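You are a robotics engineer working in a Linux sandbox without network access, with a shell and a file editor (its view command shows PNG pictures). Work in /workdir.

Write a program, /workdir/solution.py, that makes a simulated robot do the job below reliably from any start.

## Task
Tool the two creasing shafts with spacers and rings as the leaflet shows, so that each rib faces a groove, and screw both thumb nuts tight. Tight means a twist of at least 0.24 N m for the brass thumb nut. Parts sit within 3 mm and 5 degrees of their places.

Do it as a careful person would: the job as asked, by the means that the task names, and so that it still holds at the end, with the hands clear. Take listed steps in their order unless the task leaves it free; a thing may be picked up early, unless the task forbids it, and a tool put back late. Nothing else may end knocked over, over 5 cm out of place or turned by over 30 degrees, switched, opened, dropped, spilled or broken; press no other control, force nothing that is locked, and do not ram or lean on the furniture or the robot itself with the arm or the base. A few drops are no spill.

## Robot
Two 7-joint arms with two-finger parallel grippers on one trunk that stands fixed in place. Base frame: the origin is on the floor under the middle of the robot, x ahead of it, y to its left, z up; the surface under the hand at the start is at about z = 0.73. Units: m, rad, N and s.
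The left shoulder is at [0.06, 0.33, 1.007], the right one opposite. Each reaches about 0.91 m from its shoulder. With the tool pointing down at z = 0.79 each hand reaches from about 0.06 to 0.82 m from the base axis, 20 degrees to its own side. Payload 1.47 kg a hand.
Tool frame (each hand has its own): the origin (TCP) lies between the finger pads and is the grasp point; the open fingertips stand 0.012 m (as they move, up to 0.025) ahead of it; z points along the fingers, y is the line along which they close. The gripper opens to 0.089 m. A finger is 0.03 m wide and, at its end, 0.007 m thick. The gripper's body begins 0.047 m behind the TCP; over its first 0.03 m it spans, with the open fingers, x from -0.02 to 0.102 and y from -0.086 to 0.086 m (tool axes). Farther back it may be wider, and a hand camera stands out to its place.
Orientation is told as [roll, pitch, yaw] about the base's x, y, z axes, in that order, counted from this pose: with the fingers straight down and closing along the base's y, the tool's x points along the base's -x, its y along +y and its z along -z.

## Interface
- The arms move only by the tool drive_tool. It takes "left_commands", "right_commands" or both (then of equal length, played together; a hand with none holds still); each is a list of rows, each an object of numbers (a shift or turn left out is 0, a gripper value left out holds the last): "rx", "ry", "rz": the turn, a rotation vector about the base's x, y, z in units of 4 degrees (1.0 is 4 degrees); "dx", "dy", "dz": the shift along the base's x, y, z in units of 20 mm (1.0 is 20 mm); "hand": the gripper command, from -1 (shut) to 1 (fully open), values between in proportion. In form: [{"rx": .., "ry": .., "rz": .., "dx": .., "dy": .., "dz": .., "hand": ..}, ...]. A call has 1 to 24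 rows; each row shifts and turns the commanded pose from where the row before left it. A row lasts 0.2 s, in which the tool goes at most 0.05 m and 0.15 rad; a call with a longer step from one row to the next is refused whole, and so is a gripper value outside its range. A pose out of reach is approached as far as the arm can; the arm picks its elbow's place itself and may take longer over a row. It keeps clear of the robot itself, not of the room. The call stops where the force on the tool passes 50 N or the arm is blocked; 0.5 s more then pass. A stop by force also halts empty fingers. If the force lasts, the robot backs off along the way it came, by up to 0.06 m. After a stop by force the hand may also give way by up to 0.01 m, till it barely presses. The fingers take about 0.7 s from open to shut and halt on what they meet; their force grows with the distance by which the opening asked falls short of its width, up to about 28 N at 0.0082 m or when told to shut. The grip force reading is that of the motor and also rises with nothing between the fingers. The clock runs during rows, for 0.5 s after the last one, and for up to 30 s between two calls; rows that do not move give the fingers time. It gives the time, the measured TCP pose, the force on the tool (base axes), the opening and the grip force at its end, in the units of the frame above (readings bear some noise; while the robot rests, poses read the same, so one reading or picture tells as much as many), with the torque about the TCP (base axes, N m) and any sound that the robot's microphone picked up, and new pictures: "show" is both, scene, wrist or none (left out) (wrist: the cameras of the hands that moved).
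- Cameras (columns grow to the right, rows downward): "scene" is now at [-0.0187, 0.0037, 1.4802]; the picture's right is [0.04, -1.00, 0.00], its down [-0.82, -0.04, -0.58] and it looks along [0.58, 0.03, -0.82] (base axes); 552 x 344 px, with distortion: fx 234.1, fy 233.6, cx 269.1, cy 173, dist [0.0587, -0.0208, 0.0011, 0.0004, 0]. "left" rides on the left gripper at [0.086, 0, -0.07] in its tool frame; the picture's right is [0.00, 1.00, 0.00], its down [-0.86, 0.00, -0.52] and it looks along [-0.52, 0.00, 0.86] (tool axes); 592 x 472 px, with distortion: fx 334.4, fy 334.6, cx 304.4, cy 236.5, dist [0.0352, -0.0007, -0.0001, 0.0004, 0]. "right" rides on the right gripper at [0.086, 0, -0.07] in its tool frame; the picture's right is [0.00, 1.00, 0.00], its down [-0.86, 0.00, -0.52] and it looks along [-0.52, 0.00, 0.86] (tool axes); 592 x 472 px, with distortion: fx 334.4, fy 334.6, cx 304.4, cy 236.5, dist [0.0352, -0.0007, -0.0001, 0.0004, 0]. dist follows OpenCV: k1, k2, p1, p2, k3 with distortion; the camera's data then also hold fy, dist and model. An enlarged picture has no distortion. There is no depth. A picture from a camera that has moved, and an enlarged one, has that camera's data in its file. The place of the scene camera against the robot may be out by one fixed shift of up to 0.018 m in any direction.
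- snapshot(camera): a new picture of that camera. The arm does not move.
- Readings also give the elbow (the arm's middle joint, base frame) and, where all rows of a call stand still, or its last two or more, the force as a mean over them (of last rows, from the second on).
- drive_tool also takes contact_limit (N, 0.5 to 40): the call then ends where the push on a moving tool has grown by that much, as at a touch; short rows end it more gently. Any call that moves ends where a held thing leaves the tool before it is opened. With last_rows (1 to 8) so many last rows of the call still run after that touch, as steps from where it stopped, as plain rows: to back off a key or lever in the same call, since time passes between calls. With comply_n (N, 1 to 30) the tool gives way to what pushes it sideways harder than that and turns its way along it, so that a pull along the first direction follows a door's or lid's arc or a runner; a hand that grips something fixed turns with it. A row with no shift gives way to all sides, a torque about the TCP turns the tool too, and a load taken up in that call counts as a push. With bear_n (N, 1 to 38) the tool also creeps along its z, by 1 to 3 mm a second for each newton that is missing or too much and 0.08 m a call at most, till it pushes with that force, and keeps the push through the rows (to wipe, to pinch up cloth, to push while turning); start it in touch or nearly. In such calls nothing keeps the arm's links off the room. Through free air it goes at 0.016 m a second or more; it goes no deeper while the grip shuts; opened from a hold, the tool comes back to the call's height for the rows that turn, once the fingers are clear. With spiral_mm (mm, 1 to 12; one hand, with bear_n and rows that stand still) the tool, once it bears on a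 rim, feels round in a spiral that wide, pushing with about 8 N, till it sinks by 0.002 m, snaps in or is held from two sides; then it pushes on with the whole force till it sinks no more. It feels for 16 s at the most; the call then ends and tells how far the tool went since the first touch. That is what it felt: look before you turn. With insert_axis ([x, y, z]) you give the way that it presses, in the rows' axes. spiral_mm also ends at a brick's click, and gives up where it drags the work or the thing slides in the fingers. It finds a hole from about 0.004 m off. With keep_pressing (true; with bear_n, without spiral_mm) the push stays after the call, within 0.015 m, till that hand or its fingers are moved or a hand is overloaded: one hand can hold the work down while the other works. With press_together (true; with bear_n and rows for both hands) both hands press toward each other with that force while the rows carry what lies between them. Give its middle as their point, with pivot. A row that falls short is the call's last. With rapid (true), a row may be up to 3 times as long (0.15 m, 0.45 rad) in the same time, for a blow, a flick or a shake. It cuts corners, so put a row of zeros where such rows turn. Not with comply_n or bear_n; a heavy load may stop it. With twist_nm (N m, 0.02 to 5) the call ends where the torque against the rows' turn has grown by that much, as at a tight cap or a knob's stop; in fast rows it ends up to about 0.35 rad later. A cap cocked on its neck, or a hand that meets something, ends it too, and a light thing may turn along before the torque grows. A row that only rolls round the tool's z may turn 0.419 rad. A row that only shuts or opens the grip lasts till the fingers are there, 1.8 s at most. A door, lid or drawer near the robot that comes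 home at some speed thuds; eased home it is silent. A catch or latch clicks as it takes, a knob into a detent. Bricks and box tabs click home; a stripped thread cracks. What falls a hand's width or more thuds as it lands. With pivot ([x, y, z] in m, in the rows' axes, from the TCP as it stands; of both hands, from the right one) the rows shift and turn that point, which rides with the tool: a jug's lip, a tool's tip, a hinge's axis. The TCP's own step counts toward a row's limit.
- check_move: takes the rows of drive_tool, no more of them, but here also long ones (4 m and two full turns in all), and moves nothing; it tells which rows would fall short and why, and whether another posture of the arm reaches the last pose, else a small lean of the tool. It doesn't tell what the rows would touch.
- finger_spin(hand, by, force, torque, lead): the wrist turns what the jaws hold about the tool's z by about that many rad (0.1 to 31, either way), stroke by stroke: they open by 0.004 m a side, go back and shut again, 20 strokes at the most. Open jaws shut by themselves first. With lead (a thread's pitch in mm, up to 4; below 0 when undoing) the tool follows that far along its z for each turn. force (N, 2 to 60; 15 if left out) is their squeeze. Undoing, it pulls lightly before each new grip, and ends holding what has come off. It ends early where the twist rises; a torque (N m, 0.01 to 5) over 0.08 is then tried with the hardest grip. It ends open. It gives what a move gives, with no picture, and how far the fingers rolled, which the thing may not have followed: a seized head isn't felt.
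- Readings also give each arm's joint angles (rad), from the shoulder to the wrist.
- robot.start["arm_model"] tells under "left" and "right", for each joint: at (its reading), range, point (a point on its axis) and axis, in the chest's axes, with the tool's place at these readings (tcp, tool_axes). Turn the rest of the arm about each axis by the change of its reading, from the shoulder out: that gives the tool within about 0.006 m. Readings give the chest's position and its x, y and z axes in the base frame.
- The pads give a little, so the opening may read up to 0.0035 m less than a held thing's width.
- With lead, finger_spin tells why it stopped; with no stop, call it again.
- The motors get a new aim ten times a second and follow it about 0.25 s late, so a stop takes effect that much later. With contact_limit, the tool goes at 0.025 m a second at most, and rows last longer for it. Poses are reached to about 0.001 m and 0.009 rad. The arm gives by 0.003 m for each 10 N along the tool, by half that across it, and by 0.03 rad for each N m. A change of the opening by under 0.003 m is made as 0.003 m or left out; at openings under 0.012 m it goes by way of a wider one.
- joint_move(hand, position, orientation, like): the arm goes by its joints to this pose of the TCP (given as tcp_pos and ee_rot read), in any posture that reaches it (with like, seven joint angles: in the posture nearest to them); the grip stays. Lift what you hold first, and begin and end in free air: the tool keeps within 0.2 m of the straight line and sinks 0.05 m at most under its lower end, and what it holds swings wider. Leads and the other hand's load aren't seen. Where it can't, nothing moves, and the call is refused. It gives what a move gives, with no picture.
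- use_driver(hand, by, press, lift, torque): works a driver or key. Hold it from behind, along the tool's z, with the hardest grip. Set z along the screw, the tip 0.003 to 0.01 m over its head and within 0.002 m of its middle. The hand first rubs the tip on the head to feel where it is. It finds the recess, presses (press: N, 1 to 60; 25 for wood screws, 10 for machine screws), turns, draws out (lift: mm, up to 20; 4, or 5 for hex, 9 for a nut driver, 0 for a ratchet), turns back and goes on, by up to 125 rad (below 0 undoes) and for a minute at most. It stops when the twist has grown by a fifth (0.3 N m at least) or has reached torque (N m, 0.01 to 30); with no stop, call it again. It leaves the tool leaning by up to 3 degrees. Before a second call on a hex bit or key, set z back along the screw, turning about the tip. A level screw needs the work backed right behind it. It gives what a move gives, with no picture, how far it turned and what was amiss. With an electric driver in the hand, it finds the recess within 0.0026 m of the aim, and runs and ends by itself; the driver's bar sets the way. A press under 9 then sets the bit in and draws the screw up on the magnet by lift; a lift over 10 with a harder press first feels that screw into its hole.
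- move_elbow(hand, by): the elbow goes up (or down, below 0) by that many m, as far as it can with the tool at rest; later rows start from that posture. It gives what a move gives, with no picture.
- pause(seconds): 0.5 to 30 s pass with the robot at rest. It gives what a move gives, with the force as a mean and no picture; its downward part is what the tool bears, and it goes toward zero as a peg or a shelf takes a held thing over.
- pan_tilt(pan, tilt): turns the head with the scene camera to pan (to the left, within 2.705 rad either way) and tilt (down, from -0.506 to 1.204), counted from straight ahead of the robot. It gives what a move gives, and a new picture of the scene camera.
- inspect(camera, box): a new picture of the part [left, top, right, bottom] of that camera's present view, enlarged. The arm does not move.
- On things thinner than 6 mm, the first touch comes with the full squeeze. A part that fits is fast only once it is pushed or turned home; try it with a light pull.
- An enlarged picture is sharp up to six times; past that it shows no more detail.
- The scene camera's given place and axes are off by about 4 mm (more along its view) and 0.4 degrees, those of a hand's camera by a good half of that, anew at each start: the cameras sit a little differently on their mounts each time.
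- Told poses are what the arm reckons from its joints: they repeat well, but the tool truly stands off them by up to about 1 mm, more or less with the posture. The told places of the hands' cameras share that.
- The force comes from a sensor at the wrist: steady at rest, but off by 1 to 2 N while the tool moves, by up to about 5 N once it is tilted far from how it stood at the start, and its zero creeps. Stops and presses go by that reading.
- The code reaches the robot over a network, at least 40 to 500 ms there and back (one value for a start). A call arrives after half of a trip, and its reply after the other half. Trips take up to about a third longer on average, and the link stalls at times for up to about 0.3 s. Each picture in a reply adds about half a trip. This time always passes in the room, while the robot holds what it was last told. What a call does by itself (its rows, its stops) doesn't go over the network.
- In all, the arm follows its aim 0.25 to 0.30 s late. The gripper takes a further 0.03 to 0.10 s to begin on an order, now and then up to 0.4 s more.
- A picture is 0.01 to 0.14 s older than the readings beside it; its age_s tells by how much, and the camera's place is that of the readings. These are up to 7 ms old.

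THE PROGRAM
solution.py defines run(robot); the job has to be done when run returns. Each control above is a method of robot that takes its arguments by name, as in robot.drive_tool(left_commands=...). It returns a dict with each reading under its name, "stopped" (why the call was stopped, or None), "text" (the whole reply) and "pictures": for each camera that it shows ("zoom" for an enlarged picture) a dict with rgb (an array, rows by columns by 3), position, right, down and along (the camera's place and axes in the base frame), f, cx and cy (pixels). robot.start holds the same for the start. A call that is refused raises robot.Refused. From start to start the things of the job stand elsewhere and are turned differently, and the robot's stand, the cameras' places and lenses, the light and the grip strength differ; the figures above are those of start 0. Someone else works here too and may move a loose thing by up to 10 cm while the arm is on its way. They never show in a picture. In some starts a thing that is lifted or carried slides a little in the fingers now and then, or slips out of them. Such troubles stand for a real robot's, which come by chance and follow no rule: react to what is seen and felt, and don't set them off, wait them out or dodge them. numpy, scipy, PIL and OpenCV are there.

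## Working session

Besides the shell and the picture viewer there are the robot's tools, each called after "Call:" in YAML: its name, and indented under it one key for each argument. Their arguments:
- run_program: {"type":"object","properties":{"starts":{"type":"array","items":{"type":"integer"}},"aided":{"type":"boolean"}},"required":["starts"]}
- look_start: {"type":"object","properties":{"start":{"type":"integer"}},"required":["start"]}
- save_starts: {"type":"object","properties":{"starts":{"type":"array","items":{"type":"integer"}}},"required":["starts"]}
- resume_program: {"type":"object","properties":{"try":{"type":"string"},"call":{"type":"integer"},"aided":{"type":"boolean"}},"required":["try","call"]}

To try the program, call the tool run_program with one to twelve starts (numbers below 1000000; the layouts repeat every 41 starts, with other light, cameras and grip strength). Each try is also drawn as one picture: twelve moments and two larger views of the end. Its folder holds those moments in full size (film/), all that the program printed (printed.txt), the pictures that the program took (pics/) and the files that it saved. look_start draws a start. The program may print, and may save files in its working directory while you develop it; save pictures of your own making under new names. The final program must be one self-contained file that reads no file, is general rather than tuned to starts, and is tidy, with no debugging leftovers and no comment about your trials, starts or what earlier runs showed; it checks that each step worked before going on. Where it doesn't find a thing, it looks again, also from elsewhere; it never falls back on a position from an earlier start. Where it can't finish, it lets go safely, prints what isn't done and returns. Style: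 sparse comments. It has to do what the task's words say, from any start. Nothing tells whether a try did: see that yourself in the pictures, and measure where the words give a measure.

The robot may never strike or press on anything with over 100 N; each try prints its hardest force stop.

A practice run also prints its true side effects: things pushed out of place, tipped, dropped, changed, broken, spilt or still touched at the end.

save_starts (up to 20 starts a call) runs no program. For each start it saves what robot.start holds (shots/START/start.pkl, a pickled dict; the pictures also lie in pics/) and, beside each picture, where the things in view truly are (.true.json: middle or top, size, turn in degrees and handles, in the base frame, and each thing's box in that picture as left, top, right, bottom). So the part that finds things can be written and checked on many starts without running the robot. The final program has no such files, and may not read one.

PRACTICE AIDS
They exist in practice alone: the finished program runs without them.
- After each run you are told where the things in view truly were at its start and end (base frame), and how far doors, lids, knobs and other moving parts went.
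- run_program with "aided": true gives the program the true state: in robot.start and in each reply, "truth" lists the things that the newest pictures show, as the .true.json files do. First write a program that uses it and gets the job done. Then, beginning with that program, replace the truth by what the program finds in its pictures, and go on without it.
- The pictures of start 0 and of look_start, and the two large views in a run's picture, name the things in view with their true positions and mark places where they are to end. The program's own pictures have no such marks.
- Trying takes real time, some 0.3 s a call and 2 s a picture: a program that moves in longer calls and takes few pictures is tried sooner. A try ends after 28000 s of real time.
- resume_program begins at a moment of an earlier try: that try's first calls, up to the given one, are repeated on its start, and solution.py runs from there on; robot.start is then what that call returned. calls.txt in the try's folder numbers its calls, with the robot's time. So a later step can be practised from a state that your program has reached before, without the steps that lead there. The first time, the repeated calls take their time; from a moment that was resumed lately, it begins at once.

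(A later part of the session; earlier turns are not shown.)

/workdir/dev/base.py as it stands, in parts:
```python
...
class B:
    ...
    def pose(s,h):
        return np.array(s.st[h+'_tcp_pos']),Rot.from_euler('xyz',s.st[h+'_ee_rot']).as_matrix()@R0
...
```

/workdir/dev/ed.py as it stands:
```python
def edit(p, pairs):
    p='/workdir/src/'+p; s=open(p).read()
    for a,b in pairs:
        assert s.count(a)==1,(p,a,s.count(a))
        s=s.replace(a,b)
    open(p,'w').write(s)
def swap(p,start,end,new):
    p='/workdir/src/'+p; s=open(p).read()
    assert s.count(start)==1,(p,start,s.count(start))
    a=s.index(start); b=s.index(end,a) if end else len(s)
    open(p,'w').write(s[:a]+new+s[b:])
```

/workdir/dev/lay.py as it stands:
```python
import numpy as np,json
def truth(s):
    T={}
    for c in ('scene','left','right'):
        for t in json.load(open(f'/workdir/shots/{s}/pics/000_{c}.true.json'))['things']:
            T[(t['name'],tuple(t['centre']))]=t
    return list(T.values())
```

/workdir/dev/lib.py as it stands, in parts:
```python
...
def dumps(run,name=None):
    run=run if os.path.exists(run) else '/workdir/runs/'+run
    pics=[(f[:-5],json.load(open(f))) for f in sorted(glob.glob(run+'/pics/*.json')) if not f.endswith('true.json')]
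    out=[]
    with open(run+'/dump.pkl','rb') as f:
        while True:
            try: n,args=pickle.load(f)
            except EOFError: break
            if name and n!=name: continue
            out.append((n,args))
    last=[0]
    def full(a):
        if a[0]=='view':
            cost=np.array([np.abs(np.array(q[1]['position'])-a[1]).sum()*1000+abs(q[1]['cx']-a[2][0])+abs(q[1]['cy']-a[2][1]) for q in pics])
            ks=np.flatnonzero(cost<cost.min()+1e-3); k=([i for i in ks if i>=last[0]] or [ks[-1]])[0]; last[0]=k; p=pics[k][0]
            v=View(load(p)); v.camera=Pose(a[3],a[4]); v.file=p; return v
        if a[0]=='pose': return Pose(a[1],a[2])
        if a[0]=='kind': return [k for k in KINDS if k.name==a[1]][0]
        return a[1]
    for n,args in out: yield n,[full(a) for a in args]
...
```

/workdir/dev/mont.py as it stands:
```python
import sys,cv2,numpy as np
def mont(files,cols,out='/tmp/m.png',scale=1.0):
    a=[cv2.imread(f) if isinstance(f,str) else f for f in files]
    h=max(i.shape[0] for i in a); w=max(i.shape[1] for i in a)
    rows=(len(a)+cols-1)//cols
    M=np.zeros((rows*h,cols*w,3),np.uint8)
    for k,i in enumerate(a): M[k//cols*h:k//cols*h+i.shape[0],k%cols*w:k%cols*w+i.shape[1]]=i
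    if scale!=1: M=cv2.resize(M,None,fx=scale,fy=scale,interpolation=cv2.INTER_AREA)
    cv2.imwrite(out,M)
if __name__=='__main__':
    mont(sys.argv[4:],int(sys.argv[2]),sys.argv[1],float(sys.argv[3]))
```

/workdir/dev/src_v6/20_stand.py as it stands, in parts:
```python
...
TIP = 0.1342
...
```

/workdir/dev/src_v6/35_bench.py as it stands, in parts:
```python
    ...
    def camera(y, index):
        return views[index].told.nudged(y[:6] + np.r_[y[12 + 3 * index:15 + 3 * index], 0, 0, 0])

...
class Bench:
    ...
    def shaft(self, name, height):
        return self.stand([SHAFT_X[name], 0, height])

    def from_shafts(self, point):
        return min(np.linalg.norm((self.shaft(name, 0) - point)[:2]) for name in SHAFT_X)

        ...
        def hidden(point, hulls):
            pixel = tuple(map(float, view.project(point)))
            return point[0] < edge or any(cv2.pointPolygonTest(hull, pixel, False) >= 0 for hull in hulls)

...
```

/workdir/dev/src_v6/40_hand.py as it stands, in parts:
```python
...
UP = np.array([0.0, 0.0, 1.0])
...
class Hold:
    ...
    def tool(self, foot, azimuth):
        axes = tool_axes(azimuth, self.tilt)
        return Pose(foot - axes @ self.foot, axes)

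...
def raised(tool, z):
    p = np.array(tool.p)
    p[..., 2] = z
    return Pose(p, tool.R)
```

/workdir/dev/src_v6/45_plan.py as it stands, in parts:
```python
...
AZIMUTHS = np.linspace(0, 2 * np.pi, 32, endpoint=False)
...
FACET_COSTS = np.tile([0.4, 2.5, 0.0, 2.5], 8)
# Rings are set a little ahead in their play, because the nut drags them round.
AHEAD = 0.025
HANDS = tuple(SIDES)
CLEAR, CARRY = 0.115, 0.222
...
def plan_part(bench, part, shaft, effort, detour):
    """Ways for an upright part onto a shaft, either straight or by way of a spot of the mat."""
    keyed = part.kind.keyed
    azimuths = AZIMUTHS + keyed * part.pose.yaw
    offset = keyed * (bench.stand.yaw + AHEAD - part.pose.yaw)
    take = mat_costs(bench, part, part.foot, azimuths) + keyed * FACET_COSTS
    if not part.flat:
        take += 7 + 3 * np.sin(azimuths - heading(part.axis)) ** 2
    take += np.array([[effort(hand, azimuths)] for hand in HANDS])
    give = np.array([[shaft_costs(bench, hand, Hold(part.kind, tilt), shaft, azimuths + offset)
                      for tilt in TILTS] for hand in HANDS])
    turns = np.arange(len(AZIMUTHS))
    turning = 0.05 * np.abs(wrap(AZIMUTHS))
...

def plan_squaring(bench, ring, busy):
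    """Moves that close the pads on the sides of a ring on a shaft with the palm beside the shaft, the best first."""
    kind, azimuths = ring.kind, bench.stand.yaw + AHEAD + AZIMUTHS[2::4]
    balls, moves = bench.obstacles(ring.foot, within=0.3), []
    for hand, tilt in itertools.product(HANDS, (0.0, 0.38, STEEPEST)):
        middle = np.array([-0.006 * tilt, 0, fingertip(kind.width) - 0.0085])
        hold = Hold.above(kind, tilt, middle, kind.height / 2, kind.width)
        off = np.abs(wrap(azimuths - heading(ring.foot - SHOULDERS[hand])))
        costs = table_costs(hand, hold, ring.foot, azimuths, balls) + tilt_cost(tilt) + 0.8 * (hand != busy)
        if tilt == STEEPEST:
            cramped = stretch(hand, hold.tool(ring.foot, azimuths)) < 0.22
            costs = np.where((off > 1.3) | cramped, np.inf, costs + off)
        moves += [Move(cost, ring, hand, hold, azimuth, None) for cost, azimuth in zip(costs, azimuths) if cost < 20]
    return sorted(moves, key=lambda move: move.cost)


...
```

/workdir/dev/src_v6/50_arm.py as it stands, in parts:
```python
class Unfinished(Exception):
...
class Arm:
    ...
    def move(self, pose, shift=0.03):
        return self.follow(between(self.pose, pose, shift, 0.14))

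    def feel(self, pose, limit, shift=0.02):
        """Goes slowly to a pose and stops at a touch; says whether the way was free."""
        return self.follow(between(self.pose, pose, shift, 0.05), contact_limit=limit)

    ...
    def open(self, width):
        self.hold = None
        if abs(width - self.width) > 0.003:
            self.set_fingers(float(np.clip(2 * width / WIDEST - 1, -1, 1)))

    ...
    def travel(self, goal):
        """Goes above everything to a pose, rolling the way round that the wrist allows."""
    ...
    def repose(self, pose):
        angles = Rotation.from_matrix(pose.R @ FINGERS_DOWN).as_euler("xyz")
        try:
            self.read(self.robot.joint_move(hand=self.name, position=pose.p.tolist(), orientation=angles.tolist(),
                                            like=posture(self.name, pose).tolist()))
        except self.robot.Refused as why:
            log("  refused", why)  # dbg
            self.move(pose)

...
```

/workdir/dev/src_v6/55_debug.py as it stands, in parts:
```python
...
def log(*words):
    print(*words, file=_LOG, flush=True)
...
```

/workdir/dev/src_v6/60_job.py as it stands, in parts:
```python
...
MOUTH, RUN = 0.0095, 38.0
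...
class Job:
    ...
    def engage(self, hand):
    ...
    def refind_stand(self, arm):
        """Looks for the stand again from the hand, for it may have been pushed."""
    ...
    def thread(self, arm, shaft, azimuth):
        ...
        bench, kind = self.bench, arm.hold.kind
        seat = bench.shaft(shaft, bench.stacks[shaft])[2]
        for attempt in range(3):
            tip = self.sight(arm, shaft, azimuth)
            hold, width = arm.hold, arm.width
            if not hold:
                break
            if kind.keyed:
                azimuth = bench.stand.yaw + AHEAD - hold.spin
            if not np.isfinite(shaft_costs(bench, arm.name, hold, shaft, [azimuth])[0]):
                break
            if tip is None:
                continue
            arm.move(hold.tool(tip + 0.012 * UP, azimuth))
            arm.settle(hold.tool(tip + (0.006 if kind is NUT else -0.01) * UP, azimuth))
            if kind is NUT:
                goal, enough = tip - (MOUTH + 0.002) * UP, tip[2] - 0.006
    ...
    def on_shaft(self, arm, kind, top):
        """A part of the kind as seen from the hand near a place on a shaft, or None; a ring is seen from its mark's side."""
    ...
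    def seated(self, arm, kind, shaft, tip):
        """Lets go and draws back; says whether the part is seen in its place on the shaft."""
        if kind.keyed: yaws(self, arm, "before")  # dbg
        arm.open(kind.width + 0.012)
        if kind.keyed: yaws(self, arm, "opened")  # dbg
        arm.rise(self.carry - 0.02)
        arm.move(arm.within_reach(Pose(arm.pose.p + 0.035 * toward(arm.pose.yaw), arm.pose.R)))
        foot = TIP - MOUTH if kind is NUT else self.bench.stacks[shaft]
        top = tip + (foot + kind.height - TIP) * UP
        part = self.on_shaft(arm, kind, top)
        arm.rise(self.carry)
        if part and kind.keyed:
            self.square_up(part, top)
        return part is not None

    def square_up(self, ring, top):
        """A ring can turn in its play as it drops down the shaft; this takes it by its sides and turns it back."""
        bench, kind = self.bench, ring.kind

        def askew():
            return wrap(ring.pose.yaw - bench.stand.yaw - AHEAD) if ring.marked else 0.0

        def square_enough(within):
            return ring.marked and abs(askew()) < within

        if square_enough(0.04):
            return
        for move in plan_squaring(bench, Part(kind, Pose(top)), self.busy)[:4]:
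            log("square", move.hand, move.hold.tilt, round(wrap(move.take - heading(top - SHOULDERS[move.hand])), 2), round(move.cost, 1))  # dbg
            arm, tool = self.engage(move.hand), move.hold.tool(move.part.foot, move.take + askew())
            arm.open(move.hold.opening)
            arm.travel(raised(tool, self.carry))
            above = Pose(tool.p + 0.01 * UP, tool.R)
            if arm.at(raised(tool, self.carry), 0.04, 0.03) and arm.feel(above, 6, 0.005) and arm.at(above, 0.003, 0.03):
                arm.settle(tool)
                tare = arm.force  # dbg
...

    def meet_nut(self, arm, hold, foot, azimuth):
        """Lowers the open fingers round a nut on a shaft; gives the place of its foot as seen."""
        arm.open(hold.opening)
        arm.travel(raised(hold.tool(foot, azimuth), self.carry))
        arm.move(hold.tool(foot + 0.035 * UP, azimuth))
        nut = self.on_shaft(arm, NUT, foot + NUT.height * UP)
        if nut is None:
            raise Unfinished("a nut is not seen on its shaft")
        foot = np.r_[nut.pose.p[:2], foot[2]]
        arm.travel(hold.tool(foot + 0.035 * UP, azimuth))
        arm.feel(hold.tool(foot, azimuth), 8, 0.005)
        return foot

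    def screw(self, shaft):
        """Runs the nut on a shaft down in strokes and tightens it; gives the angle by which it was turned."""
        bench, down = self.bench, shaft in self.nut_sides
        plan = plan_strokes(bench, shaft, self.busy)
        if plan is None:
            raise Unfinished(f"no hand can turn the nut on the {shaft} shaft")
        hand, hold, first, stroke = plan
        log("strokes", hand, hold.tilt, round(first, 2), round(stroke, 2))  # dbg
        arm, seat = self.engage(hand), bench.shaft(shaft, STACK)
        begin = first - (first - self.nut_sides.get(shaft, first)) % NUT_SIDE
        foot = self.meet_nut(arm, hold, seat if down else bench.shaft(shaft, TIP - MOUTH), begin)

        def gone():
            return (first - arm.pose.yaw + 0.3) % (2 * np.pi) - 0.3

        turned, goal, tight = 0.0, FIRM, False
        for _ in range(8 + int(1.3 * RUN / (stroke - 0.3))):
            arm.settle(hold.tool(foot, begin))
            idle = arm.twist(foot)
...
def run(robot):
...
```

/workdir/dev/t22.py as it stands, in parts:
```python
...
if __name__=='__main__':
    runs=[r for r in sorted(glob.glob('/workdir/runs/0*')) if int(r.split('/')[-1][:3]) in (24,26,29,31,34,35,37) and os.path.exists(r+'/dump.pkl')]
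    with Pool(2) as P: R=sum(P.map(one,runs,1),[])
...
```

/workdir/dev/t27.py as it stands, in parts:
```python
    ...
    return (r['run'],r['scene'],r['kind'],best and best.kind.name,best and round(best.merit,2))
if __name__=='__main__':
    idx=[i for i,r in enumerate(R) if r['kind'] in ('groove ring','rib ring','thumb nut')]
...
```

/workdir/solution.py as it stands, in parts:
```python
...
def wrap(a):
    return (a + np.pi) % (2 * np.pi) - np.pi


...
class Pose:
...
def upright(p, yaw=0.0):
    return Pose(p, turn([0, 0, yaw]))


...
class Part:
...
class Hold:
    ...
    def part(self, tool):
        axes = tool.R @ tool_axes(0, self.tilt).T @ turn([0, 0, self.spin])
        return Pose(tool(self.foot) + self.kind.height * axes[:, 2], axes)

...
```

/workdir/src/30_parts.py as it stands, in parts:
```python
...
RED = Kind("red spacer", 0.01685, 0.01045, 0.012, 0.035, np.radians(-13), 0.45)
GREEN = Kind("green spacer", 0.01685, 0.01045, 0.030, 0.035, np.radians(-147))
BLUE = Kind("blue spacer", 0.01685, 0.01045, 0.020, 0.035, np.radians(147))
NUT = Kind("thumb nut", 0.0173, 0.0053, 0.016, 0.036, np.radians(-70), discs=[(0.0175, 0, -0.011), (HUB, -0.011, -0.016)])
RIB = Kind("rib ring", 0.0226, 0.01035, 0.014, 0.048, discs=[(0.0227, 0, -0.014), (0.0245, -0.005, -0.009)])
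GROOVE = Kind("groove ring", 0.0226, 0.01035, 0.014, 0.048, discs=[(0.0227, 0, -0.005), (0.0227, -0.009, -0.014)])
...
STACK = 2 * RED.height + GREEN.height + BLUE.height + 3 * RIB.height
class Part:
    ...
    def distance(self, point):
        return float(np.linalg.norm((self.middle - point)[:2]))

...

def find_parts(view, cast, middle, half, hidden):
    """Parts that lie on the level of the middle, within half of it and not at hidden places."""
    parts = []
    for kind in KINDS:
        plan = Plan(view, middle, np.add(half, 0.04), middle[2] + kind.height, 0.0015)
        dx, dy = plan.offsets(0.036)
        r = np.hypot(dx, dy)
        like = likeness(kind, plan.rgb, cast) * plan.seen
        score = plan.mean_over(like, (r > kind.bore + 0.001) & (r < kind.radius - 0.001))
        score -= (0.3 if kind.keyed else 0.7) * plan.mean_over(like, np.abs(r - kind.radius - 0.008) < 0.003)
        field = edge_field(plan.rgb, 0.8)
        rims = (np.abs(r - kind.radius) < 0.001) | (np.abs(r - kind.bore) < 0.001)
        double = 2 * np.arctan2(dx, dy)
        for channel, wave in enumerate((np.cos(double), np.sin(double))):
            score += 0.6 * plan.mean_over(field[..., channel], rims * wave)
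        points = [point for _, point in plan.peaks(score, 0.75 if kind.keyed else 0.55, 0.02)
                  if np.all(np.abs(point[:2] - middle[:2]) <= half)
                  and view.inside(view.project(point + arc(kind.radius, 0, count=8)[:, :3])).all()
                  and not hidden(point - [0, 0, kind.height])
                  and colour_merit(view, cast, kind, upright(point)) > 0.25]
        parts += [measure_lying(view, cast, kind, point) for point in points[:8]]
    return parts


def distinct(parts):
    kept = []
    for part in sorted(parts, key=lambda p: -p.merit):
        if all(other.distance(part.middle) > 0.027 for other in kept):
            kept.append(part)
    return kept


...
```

```bash
cd /workdir; cat > dev/t28.py <<'E'
from lib import *
import sys
from multiprocessing import Pool
N={'red':RED,'gre':GREEN,'blu':BLUE,'bra':NUT,'rib':RIB,'gro':GROOVE}
def one(run):
    s=int(run.split('start')[1])%41
    T=[t for t in truth(s) if t['name'][:3] in N]
    st=[t for t in truth(s) if 'stand' in t['name'] or 'creas' in t['name']]
    out=[];cnt=0
    try:
      for n,a in dumps(run,'find_parts'):
        v,cast,middle,half=a[:4]
        cnt+=1
        if cnt>12: break
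        for p in distinct(find_parts(v,cast,middle,half,lambda q:False)):
            if p.merit>0.3 and not any(N[t['name'][:3]] is p.kind and p.distance(np.array(t['centre']))<0.012 for t in T):
                out.append((run[-12:],cnt,v.camera.p[2]>1.4,p.kind.name,p.middle.round(3),round(p.support,2),round(p.merit,2),round(min(p.distance(np.array(t['centre'])) for t in st),3) if st else None))
    except Exception as e: print(run,repr(e))
    return out
if __name__=='__main__':
    runs=[r for r in sorted(glob.glob('/workdir/runs/0*')) if int(r.split('/')[-1][:3]) in (24,34,35,37) and os.path.exists(r+'/dump.pkl')]
    with Pool(2) as P: R=sum(P.map(one,runs,1),[])
    print(len(runs))
    for r in R:
        if r[3]!='thumb nut' or r[6]<0.7: print(*r)
    print(sum(r[3]=='thumb nut' and r[6]>=0.7 for r in R))
E
cd dev && time python3 t28.py
```

```text
36
/024_start11 2 True blue spacer [0.545 0.056 0.743] 0.34 0.34 0.063
/024_start11 3 True red spacer [0.35  0.392 0.739] 0.52 0.39 0.423
/024_start11 3 True groove ring [0.344 0.237 0.74 ] 0.39 0.39 0.32
/024_start11 4 True thumb nut [ 0.825 -0.137  0.742] 0.73 0.53 0.29
/024_start11 5 True thumb nut [ 0.818 -0.038  0.743] 0.78 0.69 0.23
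/024_start11 5 True thumb nut [ 0.825 -0.138  0.742] 0.72 0.54 0.291
/024_start11 7 False groove ring [0.388 0.007 0.74 ] 0.31 0.31 0.226
/024_start14 2 True blue spacer [ 0.541 -0.062  0.743] 0.39 0.39 0.062
/024_start14 2 True blue spacer [0.51  0.104 0.744] 0.31 0.31 0.109
/024_start14 4 True thumb nut [ 0.774 -0.154  0.742] 0.75 0.62 0.279
/024_start14 5 True thumb nut [ 0.767 -0.055  0.743] 0.77 0.68 0.232
/024_start14 5 True thumb nut [ 0.774 -0.155  0.742] 0.74 0.63 0.279
/024_start14 11 True red spacer [ 0.456 -0.452  0.741] 0.43 0.42 0.46
/024_start14 12 True red spacer [0.556 0.063 0.743] 0.84 0.59 0.065
/024_start14 12 True red spacer [ 0.558 -0.064  0.743] 0.81 0.56 0.066
/024_start14 12 True blue spacer [ 0.511 -0.025  0.745] 0.31 0.31 0.04
/024_start20 1 True thumb nut [ 0.442 -0.099  0.741] 0.38 0.38 0.291
/024_start20 2 True thumb nut [ 0.444 -0.023  0.742] 0.41 0.41 0.258
/024_start20 2 True blue spacer [ 0.696 -0.013  0.745] 0.39 0.39 0.063
/024_start20 2 True blue spacer [ 0.637 -0.052  0.744] 0.43 0.38 0.116
/024_start20 2 True blue spacer [0.639 0.152 0.743] 0.36 0.34 0.114
/024_start20 4 True thumb nut [ 0.926 -0.102  0.743] 0.58 0.54 0.279
/024_start20 5 True thumb nut [ 0.929 -0.005  0.741] 0.77 0.67 0.243
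/024_start20 5 True thumb nut [ 0.932 -0.104  0.742] 0.76 0.59 0.285
/024_start20 10 False red spacer [0.694 0.115 0.741] 0.53 0.35 0.065
/024_start26 3 True groove ring [0.388 0.157 0.742] 0.39 0.39 0.248
/024_start26 3 True green spacer [0.666 0.305 0.748] 0.37 0.37 0.296
/024_start26 3 True groove ring [0.39  0.227 0.74 ] 0.37 0.37 0.292
/024_start26 4 True thumb nut [ 0.882 -0.207  0.742] 0.79 0.6 0.365
/024_start26 5 True thumb nut [ 0.877 -0.107  0.741] 0.78 0.69 0.31
/024_start26 5 True thumb nut [ 0.882 -0.207  0.742] 0.81 0.61 0.366
/024_start26 5 True blue spacer [0.844 0.058 0.745] 0.34 0.34 0.253
/024_start26 9 False groove ring [0.419 0.187 0.742] 0.41 0.41 0.243
/024_start26 11 False blue spacer [0.614 0.046 0.745] 0.33 0.33 0.035
/024_start26 12 False groove ring [ 0.408 -0.166  0.744] 0.33 0.33 0.262
/024_start29 2 True blue spacer [ 0.351 -0.191  0.744] 0.36 0.35 0.114
/024_start29 4 True thumb nut [ 0.72  -0.261  0.742] 0.72 0.54 0.273
/024_start29 5 True thumb nut [ 0.715 -0.16   0.743] 0.73 0.64 0.252
/024_start29 5 True thumb nut [ 0.721 -0.261  0.742] 0.73 0.53 0.274
/024_start29 9 False blue spacer [ 0.356 -0.194  0.745] 0.4 0.39 0.11
/024_start31 2 True blue spacer [ 0.509 -0.054  0.744] 0.33 0.31 0.113
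/024_start31 4 True thumb nut [ 0.87  -0.209  0.743] 0.58 0.53 0.29
/024_start31 5 True thumb nut [ 0.874 -0.11   0.741] 0.73 0.63 0.257
/024_start31 5 True thumb nut [ 0.875 -0.209  0.741] 0.67 0.6 0.294
/024_start31 7 False blue spacer [ 0.554 -0.083  0.744] 0.3 0.3 0.073
/024_start31 8 False groove ring [0.424 0.09  0.741] 0.31 0.31 0.247
/024_start33 1 True thumb nut [ 0.296 -0.317  0.743] 0.33 0.33 0.473
/024_start33 1 True thumb nut [ 0.296 -0.264  0.743] 0.32 0.32 0.433
/024_start33 2 True thumb nut [0.299 0.01  0.743] 0.33 0.33 0.298
/024_start33 2 True thumb nut [0.3   0.045 0.743] 0.33 0.33 0.295
/024_start33 4 True thumb nut [ 0.77  -0.105  0.741] 0.69 0.51 0.234
/024_start33 5 True thumb nut [ 0.77  -0.105  0.741] 0.68 0.49 0.234
/024_start33 5 True thumb nut [ 0.77  -0.007  0.744] 0.65 0.32 0.184
/024_start33 5 True blue spacer [ 0.61  -0.06   0.744] 0.31 0.3 0.111
/024_start35 1 True thumb nut [ 0.396 -0.428  0.741] 0.33 0.32 0.408
/024_start35 2 True blue spacer [0.501 0.031 0.744] 0.37 0.36 0.116
/024_start35 4 True thumb nut [ 0.876 -0.206  0.741] 0.68 0.59 0.337
/024_start35 5 True thumb nut [ 0.874 -0.107  0.741] 0.78 0.68 0.305
/024_start35 5 True thumb nut [ 0.878 -0.207  0.742] 0.79 0.6 0.339
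/024_start35 5 True green spacer [ 0.739 -0.129  0.75 ] 0.32 0.32 0.18
/024_start35 12 False groove ring [0.431 0.191 0.742] 0.31 0.31 0.289
s/024_start5 2 True blue spacer [ 0.496 -0.053  0.743] 0.43 0.43 0.059
s/024_start5 2 True blue spacer [ 0.613 -0.04   0.745] 0.34 0.34 0.059
s/024_start5 2 True blue spacer [ 0.448 -0.088  0.744] 0.32 0.32 0.114
s/024_start5 3 True red spacer [0.349 0.339 0.741] 0.49 0.36 0.435
s/024_start5 4 True thumb nut [ 0.822 -0.258  0.742] 0.71 0.52 0.343
s/024_start5 5 True thumb nut [ 0.816 -0.158  0.743] 0.78 0.68 0.286
s/024_start5 5 True thumb nut [ 0.816 -0.257  0.743] 0.59 0.53 0.338
s/024_start5 5 True blue spacer [ 0.611 -0.04   0.744] 0.46 0.45 0.058
s/024_start5 5 True blue spacer [0.791 0.007 0.743] 0.32 0.31 0.243
s/024_start8 2 True blue spacer [ 0.595 -0.065  0.745] 0.37 0.37 0.062
s/024_start8 2 True blue spacer [0.541 0.03  0.744] 0.39 0.36 0.062
s/024_start8 2 True blue spacer [ 0.54  -0.03   0.744] 0.39 0.35 0.061
s/024_start8 2 True blue spacer [0.54  0.1   0.744] 0.36 0.34 0.116
s/024_start8 3 True red spacer [0.342 0.391 0.739] 0.55 0.45 0.468
s/024_start8 4 True thumb nut [ 0.827 -0.157  0.742] 0.75 0.56 0.279
s/024_start8 5 True thumb nut [ 0.821 -0.058  0.743] 0.75 0.66 0.233
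s/024_start8 5 True thumb nut [ 0.827 -0.157  0.742] 0.76 0.57 0.279
s/024_start8 10 False blue spacer [0.565 0.016 0.745] 0.32 0.31 0.035
s/024_start8 12 False groove ring [0.372 0.321 0.741] 0.35 0.35 0.393
034_start100 2 True blue spacer [0.388 0.006 0.743] 0.43 0.33 0.044
034_start100 2 True blue spacer [ 0.341 -0.013  0.745] 0.34 0.32 0.061
034_start100 5 True thumb nut [ 0.659 -0.101  0.743] 0.78 0.68 0.269
034_start100 5 True thumb nut [ 0.661 -0.201  0.743] 0.69 0.63 0.311
034_start100 9 False blue spacer [0.623 0.057 0.745] 0.31 0.31 0.243
034_start101 2 True blue spacer [ 0.54  -0.051  0.744] 0.48 0.42 0.115
034_start101 2 True blue spacer [0.541 0.03  0.744] 0.39 0.38 0.057
034_start101 2 True blue spacer [0.541 0.153 0.744] 0.38 0.37 0.115
034_start101 2 True blue spacer [0.542 0.084 0.744] 0.37 0.35 0.062
034_start101 2 True blue spacer [ 0.597 -0.011  0.745] 0.34 0.34 0.062
034_start101 3 True red spacer [0.351 0.42  0.741] 0.51 0.38 0.442
034_start101 4 True thumb nut [ 0.827 -0.1    0.742] 0.75 0.57 0.278
034_start101 5 True thumb nut [ 0.827 -0.1    0.742] 0.7 0.5 0.277
034_start101 6 True green spacer [0.674 0.353 0.75 ] 0.31 0.31 0.312
034_start101 10 False groove ring [ 0.371 -0.061  0.743] 0.35 0.35 0.25
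034_start103 2 True blue spacer [ 0.609 -0.045  0.743] 0.48 0.43 0.117
034_start103 2 True blue spacer [0.606 0.09  0.744] 0.39 0.37 0.063
034_start103 2 True blue spacer [0.607 0.029 0.744] 0.44 0.36 0.062
034_start103 2 True blue spacer [0.605 0.158 0.743] 0.37 0.33 0.113
034_start103 4 True thumb nut [ 0.892 -0.089  0.743] 0.58 0.54 0.275
034_start103 4 True green spacer [ 0.758 -0.121  0.75 ] 0.31 0.31 0.205
034_start103 5 True thumb nut [0.89  0.01  0.743] 0.68 0.6 0.234
034_start103 5 True thumb nut [ 0.898 -0.089  0.742] 0.71 0.56 0.28
034_start103 5 True blue spacer [0.858 0.171 0.745] 0.33 0.32 0.226
034_start103 9 False red spacer [0.534 0.133 0.74 ] 0.97 0.97 0.146
034_start103 9 False blue spacer [0.629 0.077 0.744] 0.34 0.31 0.036
034_start103 9 False groove ring [0.421 0.149 0.743] 0.31 0.31 0.256
034_start103 10 False red spacer [0.534 0.133 0.74 ] 0.99 0.99 0.146
034_start103 10 False blue spacer [0.629 0.076 0.744] 0.33 0.31 0.036
/034_start92 2 True blue spacer [ 0.331 -0.039  0.744] 0.39 0.32 0.115
/034_start92 2 True blue spacer [ 0.375 -0.076  0.745] 0.3 0.3 0.061
/034_start92 4 True thumb nut [ 0.674 -0.2    0.743] 0.69 0.64 0.264
/034_start92 5 True thumb nut [ 0.673 -0.1    0.743] 0.77 0.67 0.238
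/034_start92 5 True thumb nut [ 0.678 -0.201  0.741] 0.69 0.55 0.268
/034_start92 5 True blue spacer [0.645 0.062 0.745] 0.39 0.39 0.259
/034_start92 7 False blue spacer [ 0.414 -0.051  0.743] 0.33 0.32 0.042
/034_start94 1 True thumb nut [ 0.302 -0.076  0.741] 0.35 0.35 0.384
/034_start94 2 True thumb nut [0.3   0.066 0.743] 0.4 0.4 0.332
/034_start94 2 True blue spacer [0.585 0.024 0.744] 0.39 0.34 0.113
/034_start94 4 True thumb nut [ 0.809 -0.012  0.742] 0.7 0.53 0.231
/034_start94 4 True green spacer [ 0.671 -0.055  0.75 ] 0.38 0.38 0.19
/034_start94 5 True thumb nut [0.797 0.085 0.743] 0.77 0.67 0.176
/034_start94 5 True thumb nut [ 0.809 -0.013  0.742] 0.69 0.52 0.231
/034_start94 5 True blue spacer [0.661 0.178 0.745] 0.31 0.31 0.06
/034_start94 10 False red spacer [0.432 0.409 0.741] 0.96 0.96 0.341
/034_start94 12 False blue spacer [0.584 0.027 0.746] 0.36 0.35 0.111
/034_start95 2 True blue spacer [0.449 0.009 0.745] 0.31 0.31 0.062
/034_start95 4 True thumb nut [ 0.721 -0.207  0.742] 0.74 0.57 0.287
/034_start95 5 True thumb nut [ 0.715 -0.107  0.743] 0.76 0.67 0.23
/034_start95 5 True thumb nut [ 0.721 -0.207  0.742] 0.69 0.52 0.287
/034_start97 1 True thumb nut [ 0.301 -0.209  0.743] 0.34 0.31 0.331
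/034_start97 2 True green spacer [0.3   0.026 0.749] 0.48 0.47 0.275
/034_start97 2 True blue spacer [ 0.506 -0.018  0.743] 0.37 0.37 0.065
/034_start97 2 True blue spacer [ 0.464 -0.045  0.745] 0.3 0.3 0.111
/034_start97 3 True groove ring [0.298 0.23  0.74 ] 0.48 0.48 0.368
/034_start97 3 True groove ring [0.297 0.131 0.74 ] 0.47 0.47 0.312
/034_start97 3 True groove ring [0.298 0.192 0.74 ] 0.46 0.46 0.344
/034_start97 3 True groove ring [0.297 0.264 0.741] 0.44 0.44 0.392
/034_start97 3 True groove ring [0.297 0.16  0.742] 0.4 0.4 0.327
/034_start97 4 True thumb nut [ 0.772 -0.206  0.741] 0.67 0.57 0.276
/034_start97 5 True thumb nut [ 0.765 -0.106  0.743] 0.75 0.66 0.214
/034_start97 5 True thumb nut [ 0.766 -0.206  0.743] 0.58 0.54 0.271
/034_start97 5 True thumb nut [ 0.721 -0.105  0.741] 0.43 0.32 0.174
/034_start98 2 True blue spacer [ 0.542 -0.113  0.743] 0.43 0.43 0.063
/034_start98 2 True blue spacer [ 0.509 -0.026  0.744] 0.32 0.32 0.04
/034_start98 2 True blue spacer [ 0.511 -0.076  0.744] 0.32 0.32 0.04
/034_start98 2 True blue spacer [ 0.508 -0.154  0.744] 0.31 0.31 0.11
/034_start98 4 True thumb nut [ 0.768 -0.209  0.742] 0.72 0.53 0.277
/034_start98 5 True thumb nut [ 0.764 -0.11   0.743] 0.77 0.67 0.23
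/034_start98 5 True thumb nut [ 0.764 -0.209  0.743] 0.58 0.52 0.273
/034_start98 8 False blue spacer [0.537 0.012 0.745] 0.38 0.31 0.062
/034_start98 8 False blue spacer [ 0.511 -0.027  0.745] 0.31 0.31 0.039
/034_start98 8 False blue spacer [0.509 0.055 0.744] 0.31 0.31 0.11
035_start122 1 True thumb nut [ 0.265 -0.406  0.743] 0.76 0.65 0.397
035_start122 2 True blue spacer [ 0.451 -0.082  0.745] 0.49 0.49 0.068
035_start122 2 True blue spacer [ 0.441 -0.135  0.745] 0.35 0.35 0.108
035_start122 4 True thumb nut [ 0.664 -0.173  0.743] 0.65 0.58 0.297
035_start122 5 True thumb nut [ 0.663 -0.073  0.743] 0.74 0.64 0.263
035_start122 5 True thumb nut [ 0.668 -0.173  0.741] 0.72 0.55 0.3
035_start122 5 True blue spacer [0.637 0.089 0.744] 0.36 0.35 0.265
035_start122 7 False blue spacer [ 0.442 -0.034  0.743] 0.34 0.33 0.04
035_start128 1 True thumb nut [ 0.349 -0.451  0.741] 0.36 0.34 0.456
035_start128 2 True blue spacer [ 0.45  -0.086  0.744] 0.32 0.31 0.113
035_start128 3 True red spacer [0.352 0.338 0.739] 0.57 0.49 0.433
035_start128 3 True groove ring [0.346 0.184 0.74 ] 0.4 0.4 0.309
035_start128 3 True groove ring [0.346 0.23  0.74 ] 0.37 0.37 0.344
035_start128 4 True thumb nut [ 0.828 -0.258  0.742] 0.83 0.65 0.348
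035_start128 5 True thumb nut [ 0.821 -0.158  0.743] 0.75 0.66 0.291
035_start128 5 True thumb nut [ 0.828 -0.259  0.742] 0.83 0.63 0.348
035_start128 11 False groove ring [ 0.523 -0.197  0.745] 0.95 0.95 0.156
035_start133 1 True red spacer [ 0.345 -0.502  0.74 ] 0.37 0.31 0.424
035_start133 4 True thumb nut [ 0.677 -0.203  0.743] 0.65 0.61 0.268
035_start133 5 True thumb nut [ 0.676 -0.103  0.743] 0.76 0.66 0.241
035_start133 5 True thumb nut [ 0.677 -0.203  0.743] 0.62 0.59 0.268
035_start133 5 True blue spacer [0.647 0.06  0.745] 0.36 0.36 0.259
035_start133 7 False blue spacer [ 0.34  -0.038  0.744] 0.32 0.32 0.107
035_start133 7 False blue spacer [ 0.416 -0.054  0.743] 0.31 0.31 0.039
035_start136 2 True blue spacer [0.493 0.017 0.745] 0.34 0.32 0.04
035_start136 4 True thumb nut [ 0.719 -0.207  0.742] 0.79 0.58 0.285
035_start136 5 True thumb nut [ 0.714 -0.207  0.743] 0.64 0.57 0.282
035_start136 11 False blue spacer [0.423 0.057 0.744] 0.33 0.32 0.112
035_start142 2 True blue spacer [0.54  0.084 0.744] 0.44 0.41 0.063
035_start142 2 True blue spacer [ 0.594 -0.009  0.743] 0.4 0.4 0.06
035_start142 3 True blue spacer [0.349 0.378 0.744] 0.52 0.48 0.409
035_start142 4 True thumb nut [ 0.826 -0.101  0.742] 0.7 0.51 0.277
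035_start142 5 True thumb nut [ 0.82  -0.001  0.743] 0.77 0.68 0.232
035_start142 5 True thumb nut [ 0.826 -0.1    0.742] 0.71 0.53 0.277
035_start142 10 False groove ring [ 0.371 -0.059  0.741] 0.34 0.34 0.249
035_start148 2 True blue spacer [ 0.538 -0.152  0.743] 0.43 0.4 0.115
035_start148 2 True blue spacer [ 0.593 -0.112  0.745] 0.37 0.37 0.062
035_start148 2 True blue spacer [0.538 0.052 0.744] 0.39 0.36 0.116
035_start148 2 True blue spacer [ 0.54  -0.017  0.744] 0.37 0.31 0.062
035_start148 3 True blue spacer [0.348 0.339 0.744] 0.52 0.4 0.46
035_start148 3 True groove ring [0.347 0.237 0.74 ] 0.36 0.36 0.378
035_start148 3 True green spacer [0.349 0.407 0.749] 0.54 0.34 0.518
035_start148 4 True thumb nut [ 0.822 -0.208  0.742] 0.83 0.63 0.279
035_start148 5 True thumb nut [ 0.815 -0.109  0.743] 0.73 0.64 0.231
035_start148 5 True thumb nut [ 0.815 -0.208  0.743] 0.62 0.54 0.274
035_start148 11 False groove ring [ 0.461 -0.023  0.744] 0.8 0.8 0.134
035_start148 11 False blue spacer [ 0.56  -0.155  0.745] 0.31 0.31 0.11
035_start155 2 True blue spacer [ 0.541 -0.113  0.743] 0.38 0.38 0.063
035_start155 2 True blue spacer [ 0.51  -0.077  0.744] 0.36 0.36 0.042
035_start155 2 True blue spacer [ 0.507 -0.155  0.744] 0.3 0.3 0.111
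035_start155 3 True green spacer [0.298 0.4   0.75 ] 0.51 0.42 0.511
035_start155 4 True thumb nut [ 0.77  -0.21   0.742] 0.78 0.66 0.279
035_start155 5 True thumb nut [ 0.766 -0.11   0.743] 0.76 0.67 0.232
035_start155 5 True thumb nut [ 0.77  -0.21   0.742] 0.78 0.63 0.279
035_start155 7 False blue spacer [ 0.511 -0.158  0.743] 0.34 0.34 0.112
035_start157 1 True red spacer [ 0.427 -0.364  0.74 ] 0.58 0.33 0.524
035_start157 2 True blue spacer [0.475 0.265 0.744] 0.39 0.39 0.111
035_start157 2 True blue spacer [0.483 0.096 0.743] 0.38 0.38 0.061
035_start157 3 True blue spacer [0.476 0.265 0.744] 0.39 0.39 0.111
035_start157 4 True thumb nut [ 0.768 -0.051  0.743] 0.6 0.56 0.343
035_start157 5 True thumb nut [0.768 0.047 0.743] 0.78 0.69 0.295
035_start157 5 True thumb nut [ 0.768 -0.051  0.743] 0.59 0.54 0.343
037_start166 1 True red spacer [ 0.55  -0.554  0.739] 0.56 0.47 0.48
037_start166 1 True thumb nut [ 0.391 -0.419  0.741] 0.44 0.4 0.444
037_start166 1 True thumb nut [ 0.392 -0.322  0.741] 0.36 0.36 0.378
037_start166 1 True thumb nut [ 0.391 -0.376  0.741] 0.32 0.32 0.413
037_start166 2 True blue spacer [ 0.643 -0.2    0.743] 0.43 0.38 0.116
037_start166 2 True thumb nut [ 0.395 -0.028  0.741] 0.33 0.33 0.309
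037_start166 2 True blue spacer [0.641 0.008 0.744] 0.39 0.33 0.119
037_start166 4 True thumb nut [ 0.879 -0.263  0.742] 0.83 0.68 0.247
037_start166 5 True thumb nut [ 0.877 -0.262  0.741] 0.66 0.59 0.245
037_start166 5 True thumb nut [ 0.878 -0.163  0.743] 0.79 0.57 0.193
037_start166 5 True blue spacer [ 0.642 -0.2    0.743] 0.39 0.35 0.116
037_start166 5 True blue spacer [0.845 0.003 0.745] 0.32 0.3 0.179
037_start166 11 False groove ring [0.401 0.002 0.743] 0.31 0.31 0.312
037_start167 2 True blue spacer [ 0.583 -0.16   0.745] 0.41 0.41 0.062
037_start167 2 True blue spacer [ 0.545 -0.202  0.744] 0.34 0.34 0.11
037_start167 3 True groove ring [0.346 0.231 0.74 ] 0.36 0.36 0.403
037_start167 3 True groove ring [0.345 0.12  0.742] 0.32 0.32 0.32
037_start167 3 True red spacer [0.351 0.34  0.741] 0.44 0.31 0.493
037_start167 4 True thumb nut [ 0.827 -0.258  0.742] 0.79 0.61 0.295
037_start167 5 True thumb nut [ 0.82  -0.158  0.743] 0.73 0.64 0.249
037_start167 5 True thumb nut [ 0.828 -0.258  0.742] 0.81 0.62 0.296
037_start167 5 True blue spacer [0.795 0.003 0.743] 0.33 0.33 0.238
037_start167 7 False groove ring [ 0.38  -0.012  0.743] 0.34 0.34 0.216
037_start167 7 False groove ring [0.372 0.02  0.741] 0.31 0.31 0.238
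037_start167 8 False blue spacer [ 0.549 -0.073  0.744] 0.37 0.36 0.039
037_start167 8 False blue spacer [0.55  0.003 0.745] 0.31 0.3 0.105
037_start168 1 True green spacer [ 0.578 -0.326  0.75 ] 0.38 0.38 0.314
037_start168 1 True thumb nut [ 0.361 -0.26   0.743] 0.33 0.32 0.341
037_start168 2 True blue spacer [0.597 0.049 0.745] 0.41 0.41 0.062
037_start168 2 True blue spacer [ 0.562 -0.118  0.744] 0.37 0.36 0.11
037_start168 2 True blue spacer [0.541 0.087 0.744] 0.38 0.35 0.114
037_start168 4 True thumb nut [ 0.839 -0.196  0.743] 0.59 0.55 0.303
037_start168 5 True thumb nut [ 0.84  -0.097  0.743] 0.75 0.66 0.257
037_start168 5 True thumb nut [ 0.846 -0.198  0.742] 0.79 0.61 0.31
037_start168 5 True blue spacer [0.814 0.066 0.745] 0.36 0.36 0.231
037_start168 10 False blue spacer [ 0.804 -0.222  0.745] 0.36 0.33 0.294
037_start168 11 False groove ring [ 0.612 -0.204  0.744] 0.84 0.84 0.191
037_start170 2 True blue spacer [ 0.421 -0.007  0.743] 0.38 0.37 0.059
037_start170 2 True thumb nut [0.256 0.019 0.742] 0.32 0.32 0.224
037_start170 2 True blue spacer [ 0.374 -0.038  0.743] 0.31 0.31 0.111
037_start170 4 True thumb nut [ 0.716 -0.154  0.743] 0.62 0.56 0.281
037_start170 5 True thumb nut [ 0.714 -0.056  0.743] 0.77 0.67 0.241
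037_start170 5 True thumb nut [ 0.716 -0.154  0.743] 0.64 0.57 0.281
037_start171 2 True blue spacer [0.589 0.052 0.743] 0.42 0.41 0.115
037_start171 2 True blue spacer [ 0.588 -0.017  0.744] 0.39 0.39 0.063
037_start171 2 True blue spacer [ 0.588 -0.153  0.744] 0.38 0.38 0.116
037_start171 2 True blue spacer [ 0.645 -0.113  0.745] 0.33 0.33 0.063
037_start171 4 True thumb nut [ 0.875 -0.207  0.742] 0.77 0.59 0.281
037_start171 5 True thumb nut [ 0.869 -0.107  0.743] 0.72 0.63 0.234
037_start171 5 True thumb nut [ 0.876 -0.207  0.742] 0.72 0.55 0.281
037_start171 5 True blue spacer [0.842 0.056 0.745] 0.31 0.3 0.227
037_start171 7 False blue spacer [ 0.611 -0.03   0.744] 0.39 0.38 0.037
037_start171 8 False blue spacer [ 0.611 -0.029  0.745] 0.34 0.34 0.037
037_start171 12 False red spacer [0.653 0.016 0.743] 0.53 0.39 0.067
037_start171 12 False red spacer [ 0.653 -0.116  0.744] 0.53 0.36 0.067
037_start173 2 True blue spacer [ 0.533 -0.158  0.744] 0.46 0.43 0.117
037_start173 2 True blue spacer [ 0.589 -0.117  0.745] 0.43 0.43 0.063
037_start173 2 True blue spacer [ 0.555 -0.082  0.744] 0.35 0.35 0.041
037_start173 3 True red spacer [0.352 0.365 0.739] 0.54 0.44 0.48
037_start173 3 True green spacer [0.338 0.395 0.75 ] 0.46 0.37 0.513
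037_start173 3 True blue spacer [0.346 0.334 0.744] 0.53 0.34 0.457
037_start173 3 True groove ring [0.346 0.28  0.74 ] 0.4 0.32 0.411
037_start173 4 True thumb nut [ 0.822 -0.214  0.742] 0.7 0.51 0.285
037_start173 5 True thumb nut [ 0.816 -0.113  0.743] 0.78 0.69 0.237
037_start173 5 True thumb nut [ 0.822 -0.214  0.742] 0.82 0.65 0.285
037_start173 7 False groove ring [0.372 0.008 0.741] 0.31 0.31 0.222
037_start181 1 True red spacer [ 0.304 -0.648  0.739] 0.51 0.4 0.549
037_start181 2 True blue spacer [ 0.362 -0.113  0.745] 0.39 0.39 0.062
037_start181 2 True blue spacer [ 0.316 -0.08   0.743] 0.39 0.34 0.113
037_start181 4 True thumb nut [ 0.614 -0.37   0.742] 0.69 0.55 0.172
037_start181 5 True thumb nut [ 0.612 -0.269  0.743] 0.67 0.57 0.08
037_start181 5 True groove ring [ 0.671 -0.289  0.741] 0.69 0.5 0.085
037_start181 12 False thumb nut [ 0.602 -0.337  0.742] 0.49 0.41 0.144
037_start183 1 True thumb nut [ 0.35  -0.397  0.741] 0.35 0.33 0.51
037_start183 2 True blue spacer [ 0.542 -0.053  0.744] 0.43 0.43 0.116
037_start183 2 True blue spacer [0.54  0.082 0.744] 0.39 0.37 0.062
037_start183 2 True blue spacer [ 0.597 -0.012  0.745] 0.32 0.32 0.063
037_start183 2 True blue spacer [0.541 0.024 0.744] 0.39 0.31 0.06
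037_start183 3 True red spacer [0.351 0.426 0.741] 0.47 0.31 0.447
037_start183 4 True thumb nut [ 0.826 -0.101  0.741] 0.69 0.52 0.277
037_start183 5 True thumb nut [ 0.82  -0.101  0.743] 0.61 0.55 0.273
037_start183 7 False groove ring [ 0.392 -0.005  0.742] 0.31 0.31 0.209
037_start192 1 True thumb nut [ 0.393 -0.341  0.743] 0.31 0.31 0.422
037_start192 2 True blue spacer [0.588 0.101 0.744] 0.4 0.38 0.115
037_start192 2 True blue spacer [ 0.588 -0.103  0.743] 0.42 0.38 0.116
037_start192 2 True blue spacer [ 0.588 -0.021  0.744] 0.39 0.37 0.058
037_start192 2 True blue spacer [ 0.645 -0.062  0.745] 0.36 0.36 0.062
037_start192 2 True blue spacer [0.588 0.033 0.744] 0.37 0.35 0.063
037_start192 3 True groove ring [0.39  0.31  0.742] 0.31 0.31 0.4
037_start192 4 True thumb nut [ 0.876 -0.155  0.742] 0.77 0.58 0.28
037_start192 5 True thumb nut [ 0.869 -0.056  0.743] 0.72 0.64 0.233
037_start192 5 True thumb nut [ 0.876 -0.155  0.742] 0.76 0.58 0.281
037_start192 5 True blue spacer [0.841 0.106 0.745] 0.33 0.33 0.226
037_start192 8 False groove ring [ 0.409 -0.094  0.741] 0.33 0.33 0.252
037_start224 1 True red spacer [ 0.497 -0.409  0.741] 0.38 0.32 0.47
037_start224 2 True blue spacer [ 0.541 -0.051  0.744] 0.47 0.47 0.115
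037_start224 2 True blue spacer [ 0.596 -0.011  0.745] 0.41 0.41 0.062
037_start224 2 True thumb nut [0.348 0.046 0.741] 0.34 0.34 0.246
037_start224 2 True blue spacer [0.558 0.156 0.744] 0.34 0.33 0.111
037_start224 3 True red spacer [0.353 0.418 0.741] 0.53 0.37 0.439
037_start224 4 True thumb nut [ 0.826 -0.102  0.742] 0.68 0.53 0.277
037_start224 5 True thumb nut [ 0.82  -0.1    0.743] 0.61 0.57 0.272
037_start224 6 True green spacer [0.675 0.352 0.75 ] 0.33 0.33 0.311
037_start224 10 False groove ring [0.511 0.051 0.742] 0.94 0.94 0.083
47
real	4m35.305s
user	8m0.185s
sys	0m44.345s
```

```bash
cd /workdir; ls runs/037_start168; cat dev/judge.py; grep -h -E "seated (rib|groove)|^square|squeezed" runs/037_start168/log.txt | cut -c1-150
```

```text
calls.txt
dump.pkl
film
film.png
log.txt
pics
printed.txt
solution.py
states.txt
# paste-free summary of a debug run: per start key counters
import sys,glob,re
for d in sorted(glob.glob(f'/workdir/runs/{sys.argv[1]}_*')):
    L=open(d+'/log.txt').read()
    c=lambda p:len(re.findall(p,L,re.M))
    print(d[-9:],'cal',re.findall(r'^calibrated.* (\S+)$',L,re.M),'lost',c('^LOST'),'sq',c('^square'),'relays',c(r'^  put'),'astray',c('ASTRAY'),'refind',c('refind'),'empty',c('empty'),'surveys',c('^survey'),'plans',c('^plan'),'sights',c('sight'),'stops50',c('limit at 50'),'seatlow',[x for x in re.findall(r'seated \w+ \w+ (\S+)',L) if float(x)<0.7])
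  seated groove ring 0.78 0.78 [-1.1  1.9 -2.2] 3.3 202.6
  seated rib ring 0.88 0.88 [-1.  -0.1 -0.2] 0.6 248.2
  seated groove ring 0.96 0.96 [-2.2 -0.2 -2. ] 0.1 401.0
  seated rib ring 0.97 0.97 [-0.1  0.1 -0.4] 1.7 440.6
  seated groove ring 0.95 0.95 [ 0.2  0.3 -0.3] 1.0 567.0
  seated rib ring 0.99 0.99 [-0.  -0.3  0.1] 1.6 604.3
```

```bash
cd /workdir/dev; grep -n "AHEAD" ../src/* ; grep -n "plan_squaring\|square_up" ../src/* *.py | cut -c1-140; python3 - <<'E'
from ed import *
edit('45_plan.py',[("# Rings are set a little ahead in their play, because the nut drags them round.\nAHEAD = 0.025\n",""),
("(bench.stand.yaw + AHEAD - part.pose.yaw)","(bench.ring_yaw(shaft) - part.pose.yaw)"),
("def plan_squaring(bench, ring, busy):","def plan_squaring(bench, ring, busy):"),
("ring.kind, bench.stand.yaw + AHEAD + AZIMUTHS[2::4]","ring.kind, ring.pose.yaw + AZIMUTHS[2::4]")])
edit('35_bench.py',[("    def from_shafts(self, point):",'''    def ring_yaw(self, name):
        """The turn for a shaft's next ring: a little ahead in its play, for the nut drags it round, upper rings most."""
        return self.stand.yaw + 0.008 + 0.25 * self.stacks[name]

    def from_shafts(self, point):''')])
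edit('60_job.py',[("azimuth = bench.stand.yaw + AHEAD - hold.spin","azimuth = bench.ring_yaw(shaft) - hold.spin"),
("self.square_up(part, top)","self.square_up(part, upright(top, self.bench.ring_yaw(shaft)))"),
("def square_up(self, ring, top):","def square_up(self, ring, goal):"),
("        bench, kind = self.bench, ring.kind\n\n        def askew","        kind, top = ring.kind, goal.p\n\n        def askew"),
("wrap(ring.pose.yaw - bench.stand.yaw - AHEAD)","wrap(ring.pose.yaw - goal.yaw)"),
("plan_squaring(bench, Part(kind, Pose(top)), self.busy)","plan_squaring(self.bench, Part(kind, goal), self.busy)")])
E
grep -n AHEAD ../src/*; cd ..; python3 dev/build.py final; wc -l solution.py; python3 -m pyflakes solution.py 2>&1 | head; awk 'length>130' solution.py | cut -c1-200
```

```text
../src/45_plan.py:7:AHEAD = 0.025
../src/45_plan.py:66:    offset = keyed * (bench.stand.yaw + AHEAD - part.pose.yaw)
../src/45_plan.py:175:    kind, azimuths = ring.kind, bench.stand.yaw + AHEAD + AZIMUTHS[2::4]
../src/60_job.py:309:                azimuth = bench.stand.yaw + AHEAD - hold.spin
../src/60_job.py:371:            return wrap(ring.pose.yaw - bench.stand.yaw - AHEAD) if ring.marked else 0.0
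../src/45_plan.py:173:def plan_squaring(bench, ring, busy):
../src/60_job.py:363:            self.square_up(part, top)
../src/60_job.py:366:    def square_up(self, ring, top):
../src/60_job.py:378:        for move in plan_squaring(bench, Part(kind, Pose(top)), self.busy)[:4]:
t11.py:8:            ms=plan_squaring(b,Part(kind,Pose(top)),'left')
1865 lines
1864 solution.py
python3.13: No module named pyflakes
                      if point[0] > edge + 0.045 and not hidden(point, screens) and all(part.distance(point) > 0.027 for part in plain)]
```

```bash
cd /workdir/dev; python3 - <<'E'
from ed import *
edit('35_bench.py',[("""                      if point[0] > edge + 0.045 and not hidden(point, screens) and all(part.distance(point) > 0.027 for part in plain)]""",
"""                      if point[0] > edge + 0.045 and not hidden(point, screens)
                      and all(part.distance(point) > 0.027 for part in plain)]""")])
swap('60_job.py',"    def meet_nut(","    def screw(",'''    def meet_nut(self, arm, hold, shaft, height, azimuth):
        """Lowers the open fingers round a nut at a height on a shaft; gives the place of its foot as seen."""
        arm.open(hold.opening)
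        for _ in range(2):
            foot = self.bench.shaft(shaft, height)
            self.engage(arm.name).travel(raised(hold.tool(foot, azimuth), self.carry))
            arm.move(hold.tool(foot + 0.035 * UP, azimuth))
            nut = self.on_shaft(arm, NUT, foot + NUT.height * UP)
            if nut:
                foot = np.r_[nut.pose.p[:2], foot[2]]
                arm.travel(hold.tool(foot + 0.035 * UP, azimuth))
                arm.feel(hold.tool(foot, azimuth), 8, 0.005)
                return foot
            self.refind_stand(arm)
        raise Unfinished(f"the nut is not seen on the {shaft} shaft")

''')
edit('60_job.py',[("self.meet_nut(arm, hold, seat if down else bench.shaft(shaft, TIP - MOUTH), begin)","self.meet_nut(arm, hold, shaft, STACK if down else TIP - MOUTH, begin)")])
edit('50_arm.py',[("""        except self.robot.Refused as why:
            log("  refused", why)  # dbg
""","""        except self.robot.Refused:
            log("  refused")  # dbg
""")])
E
cd ..; python3 dev/build.py
```

```text
1988 lines
```

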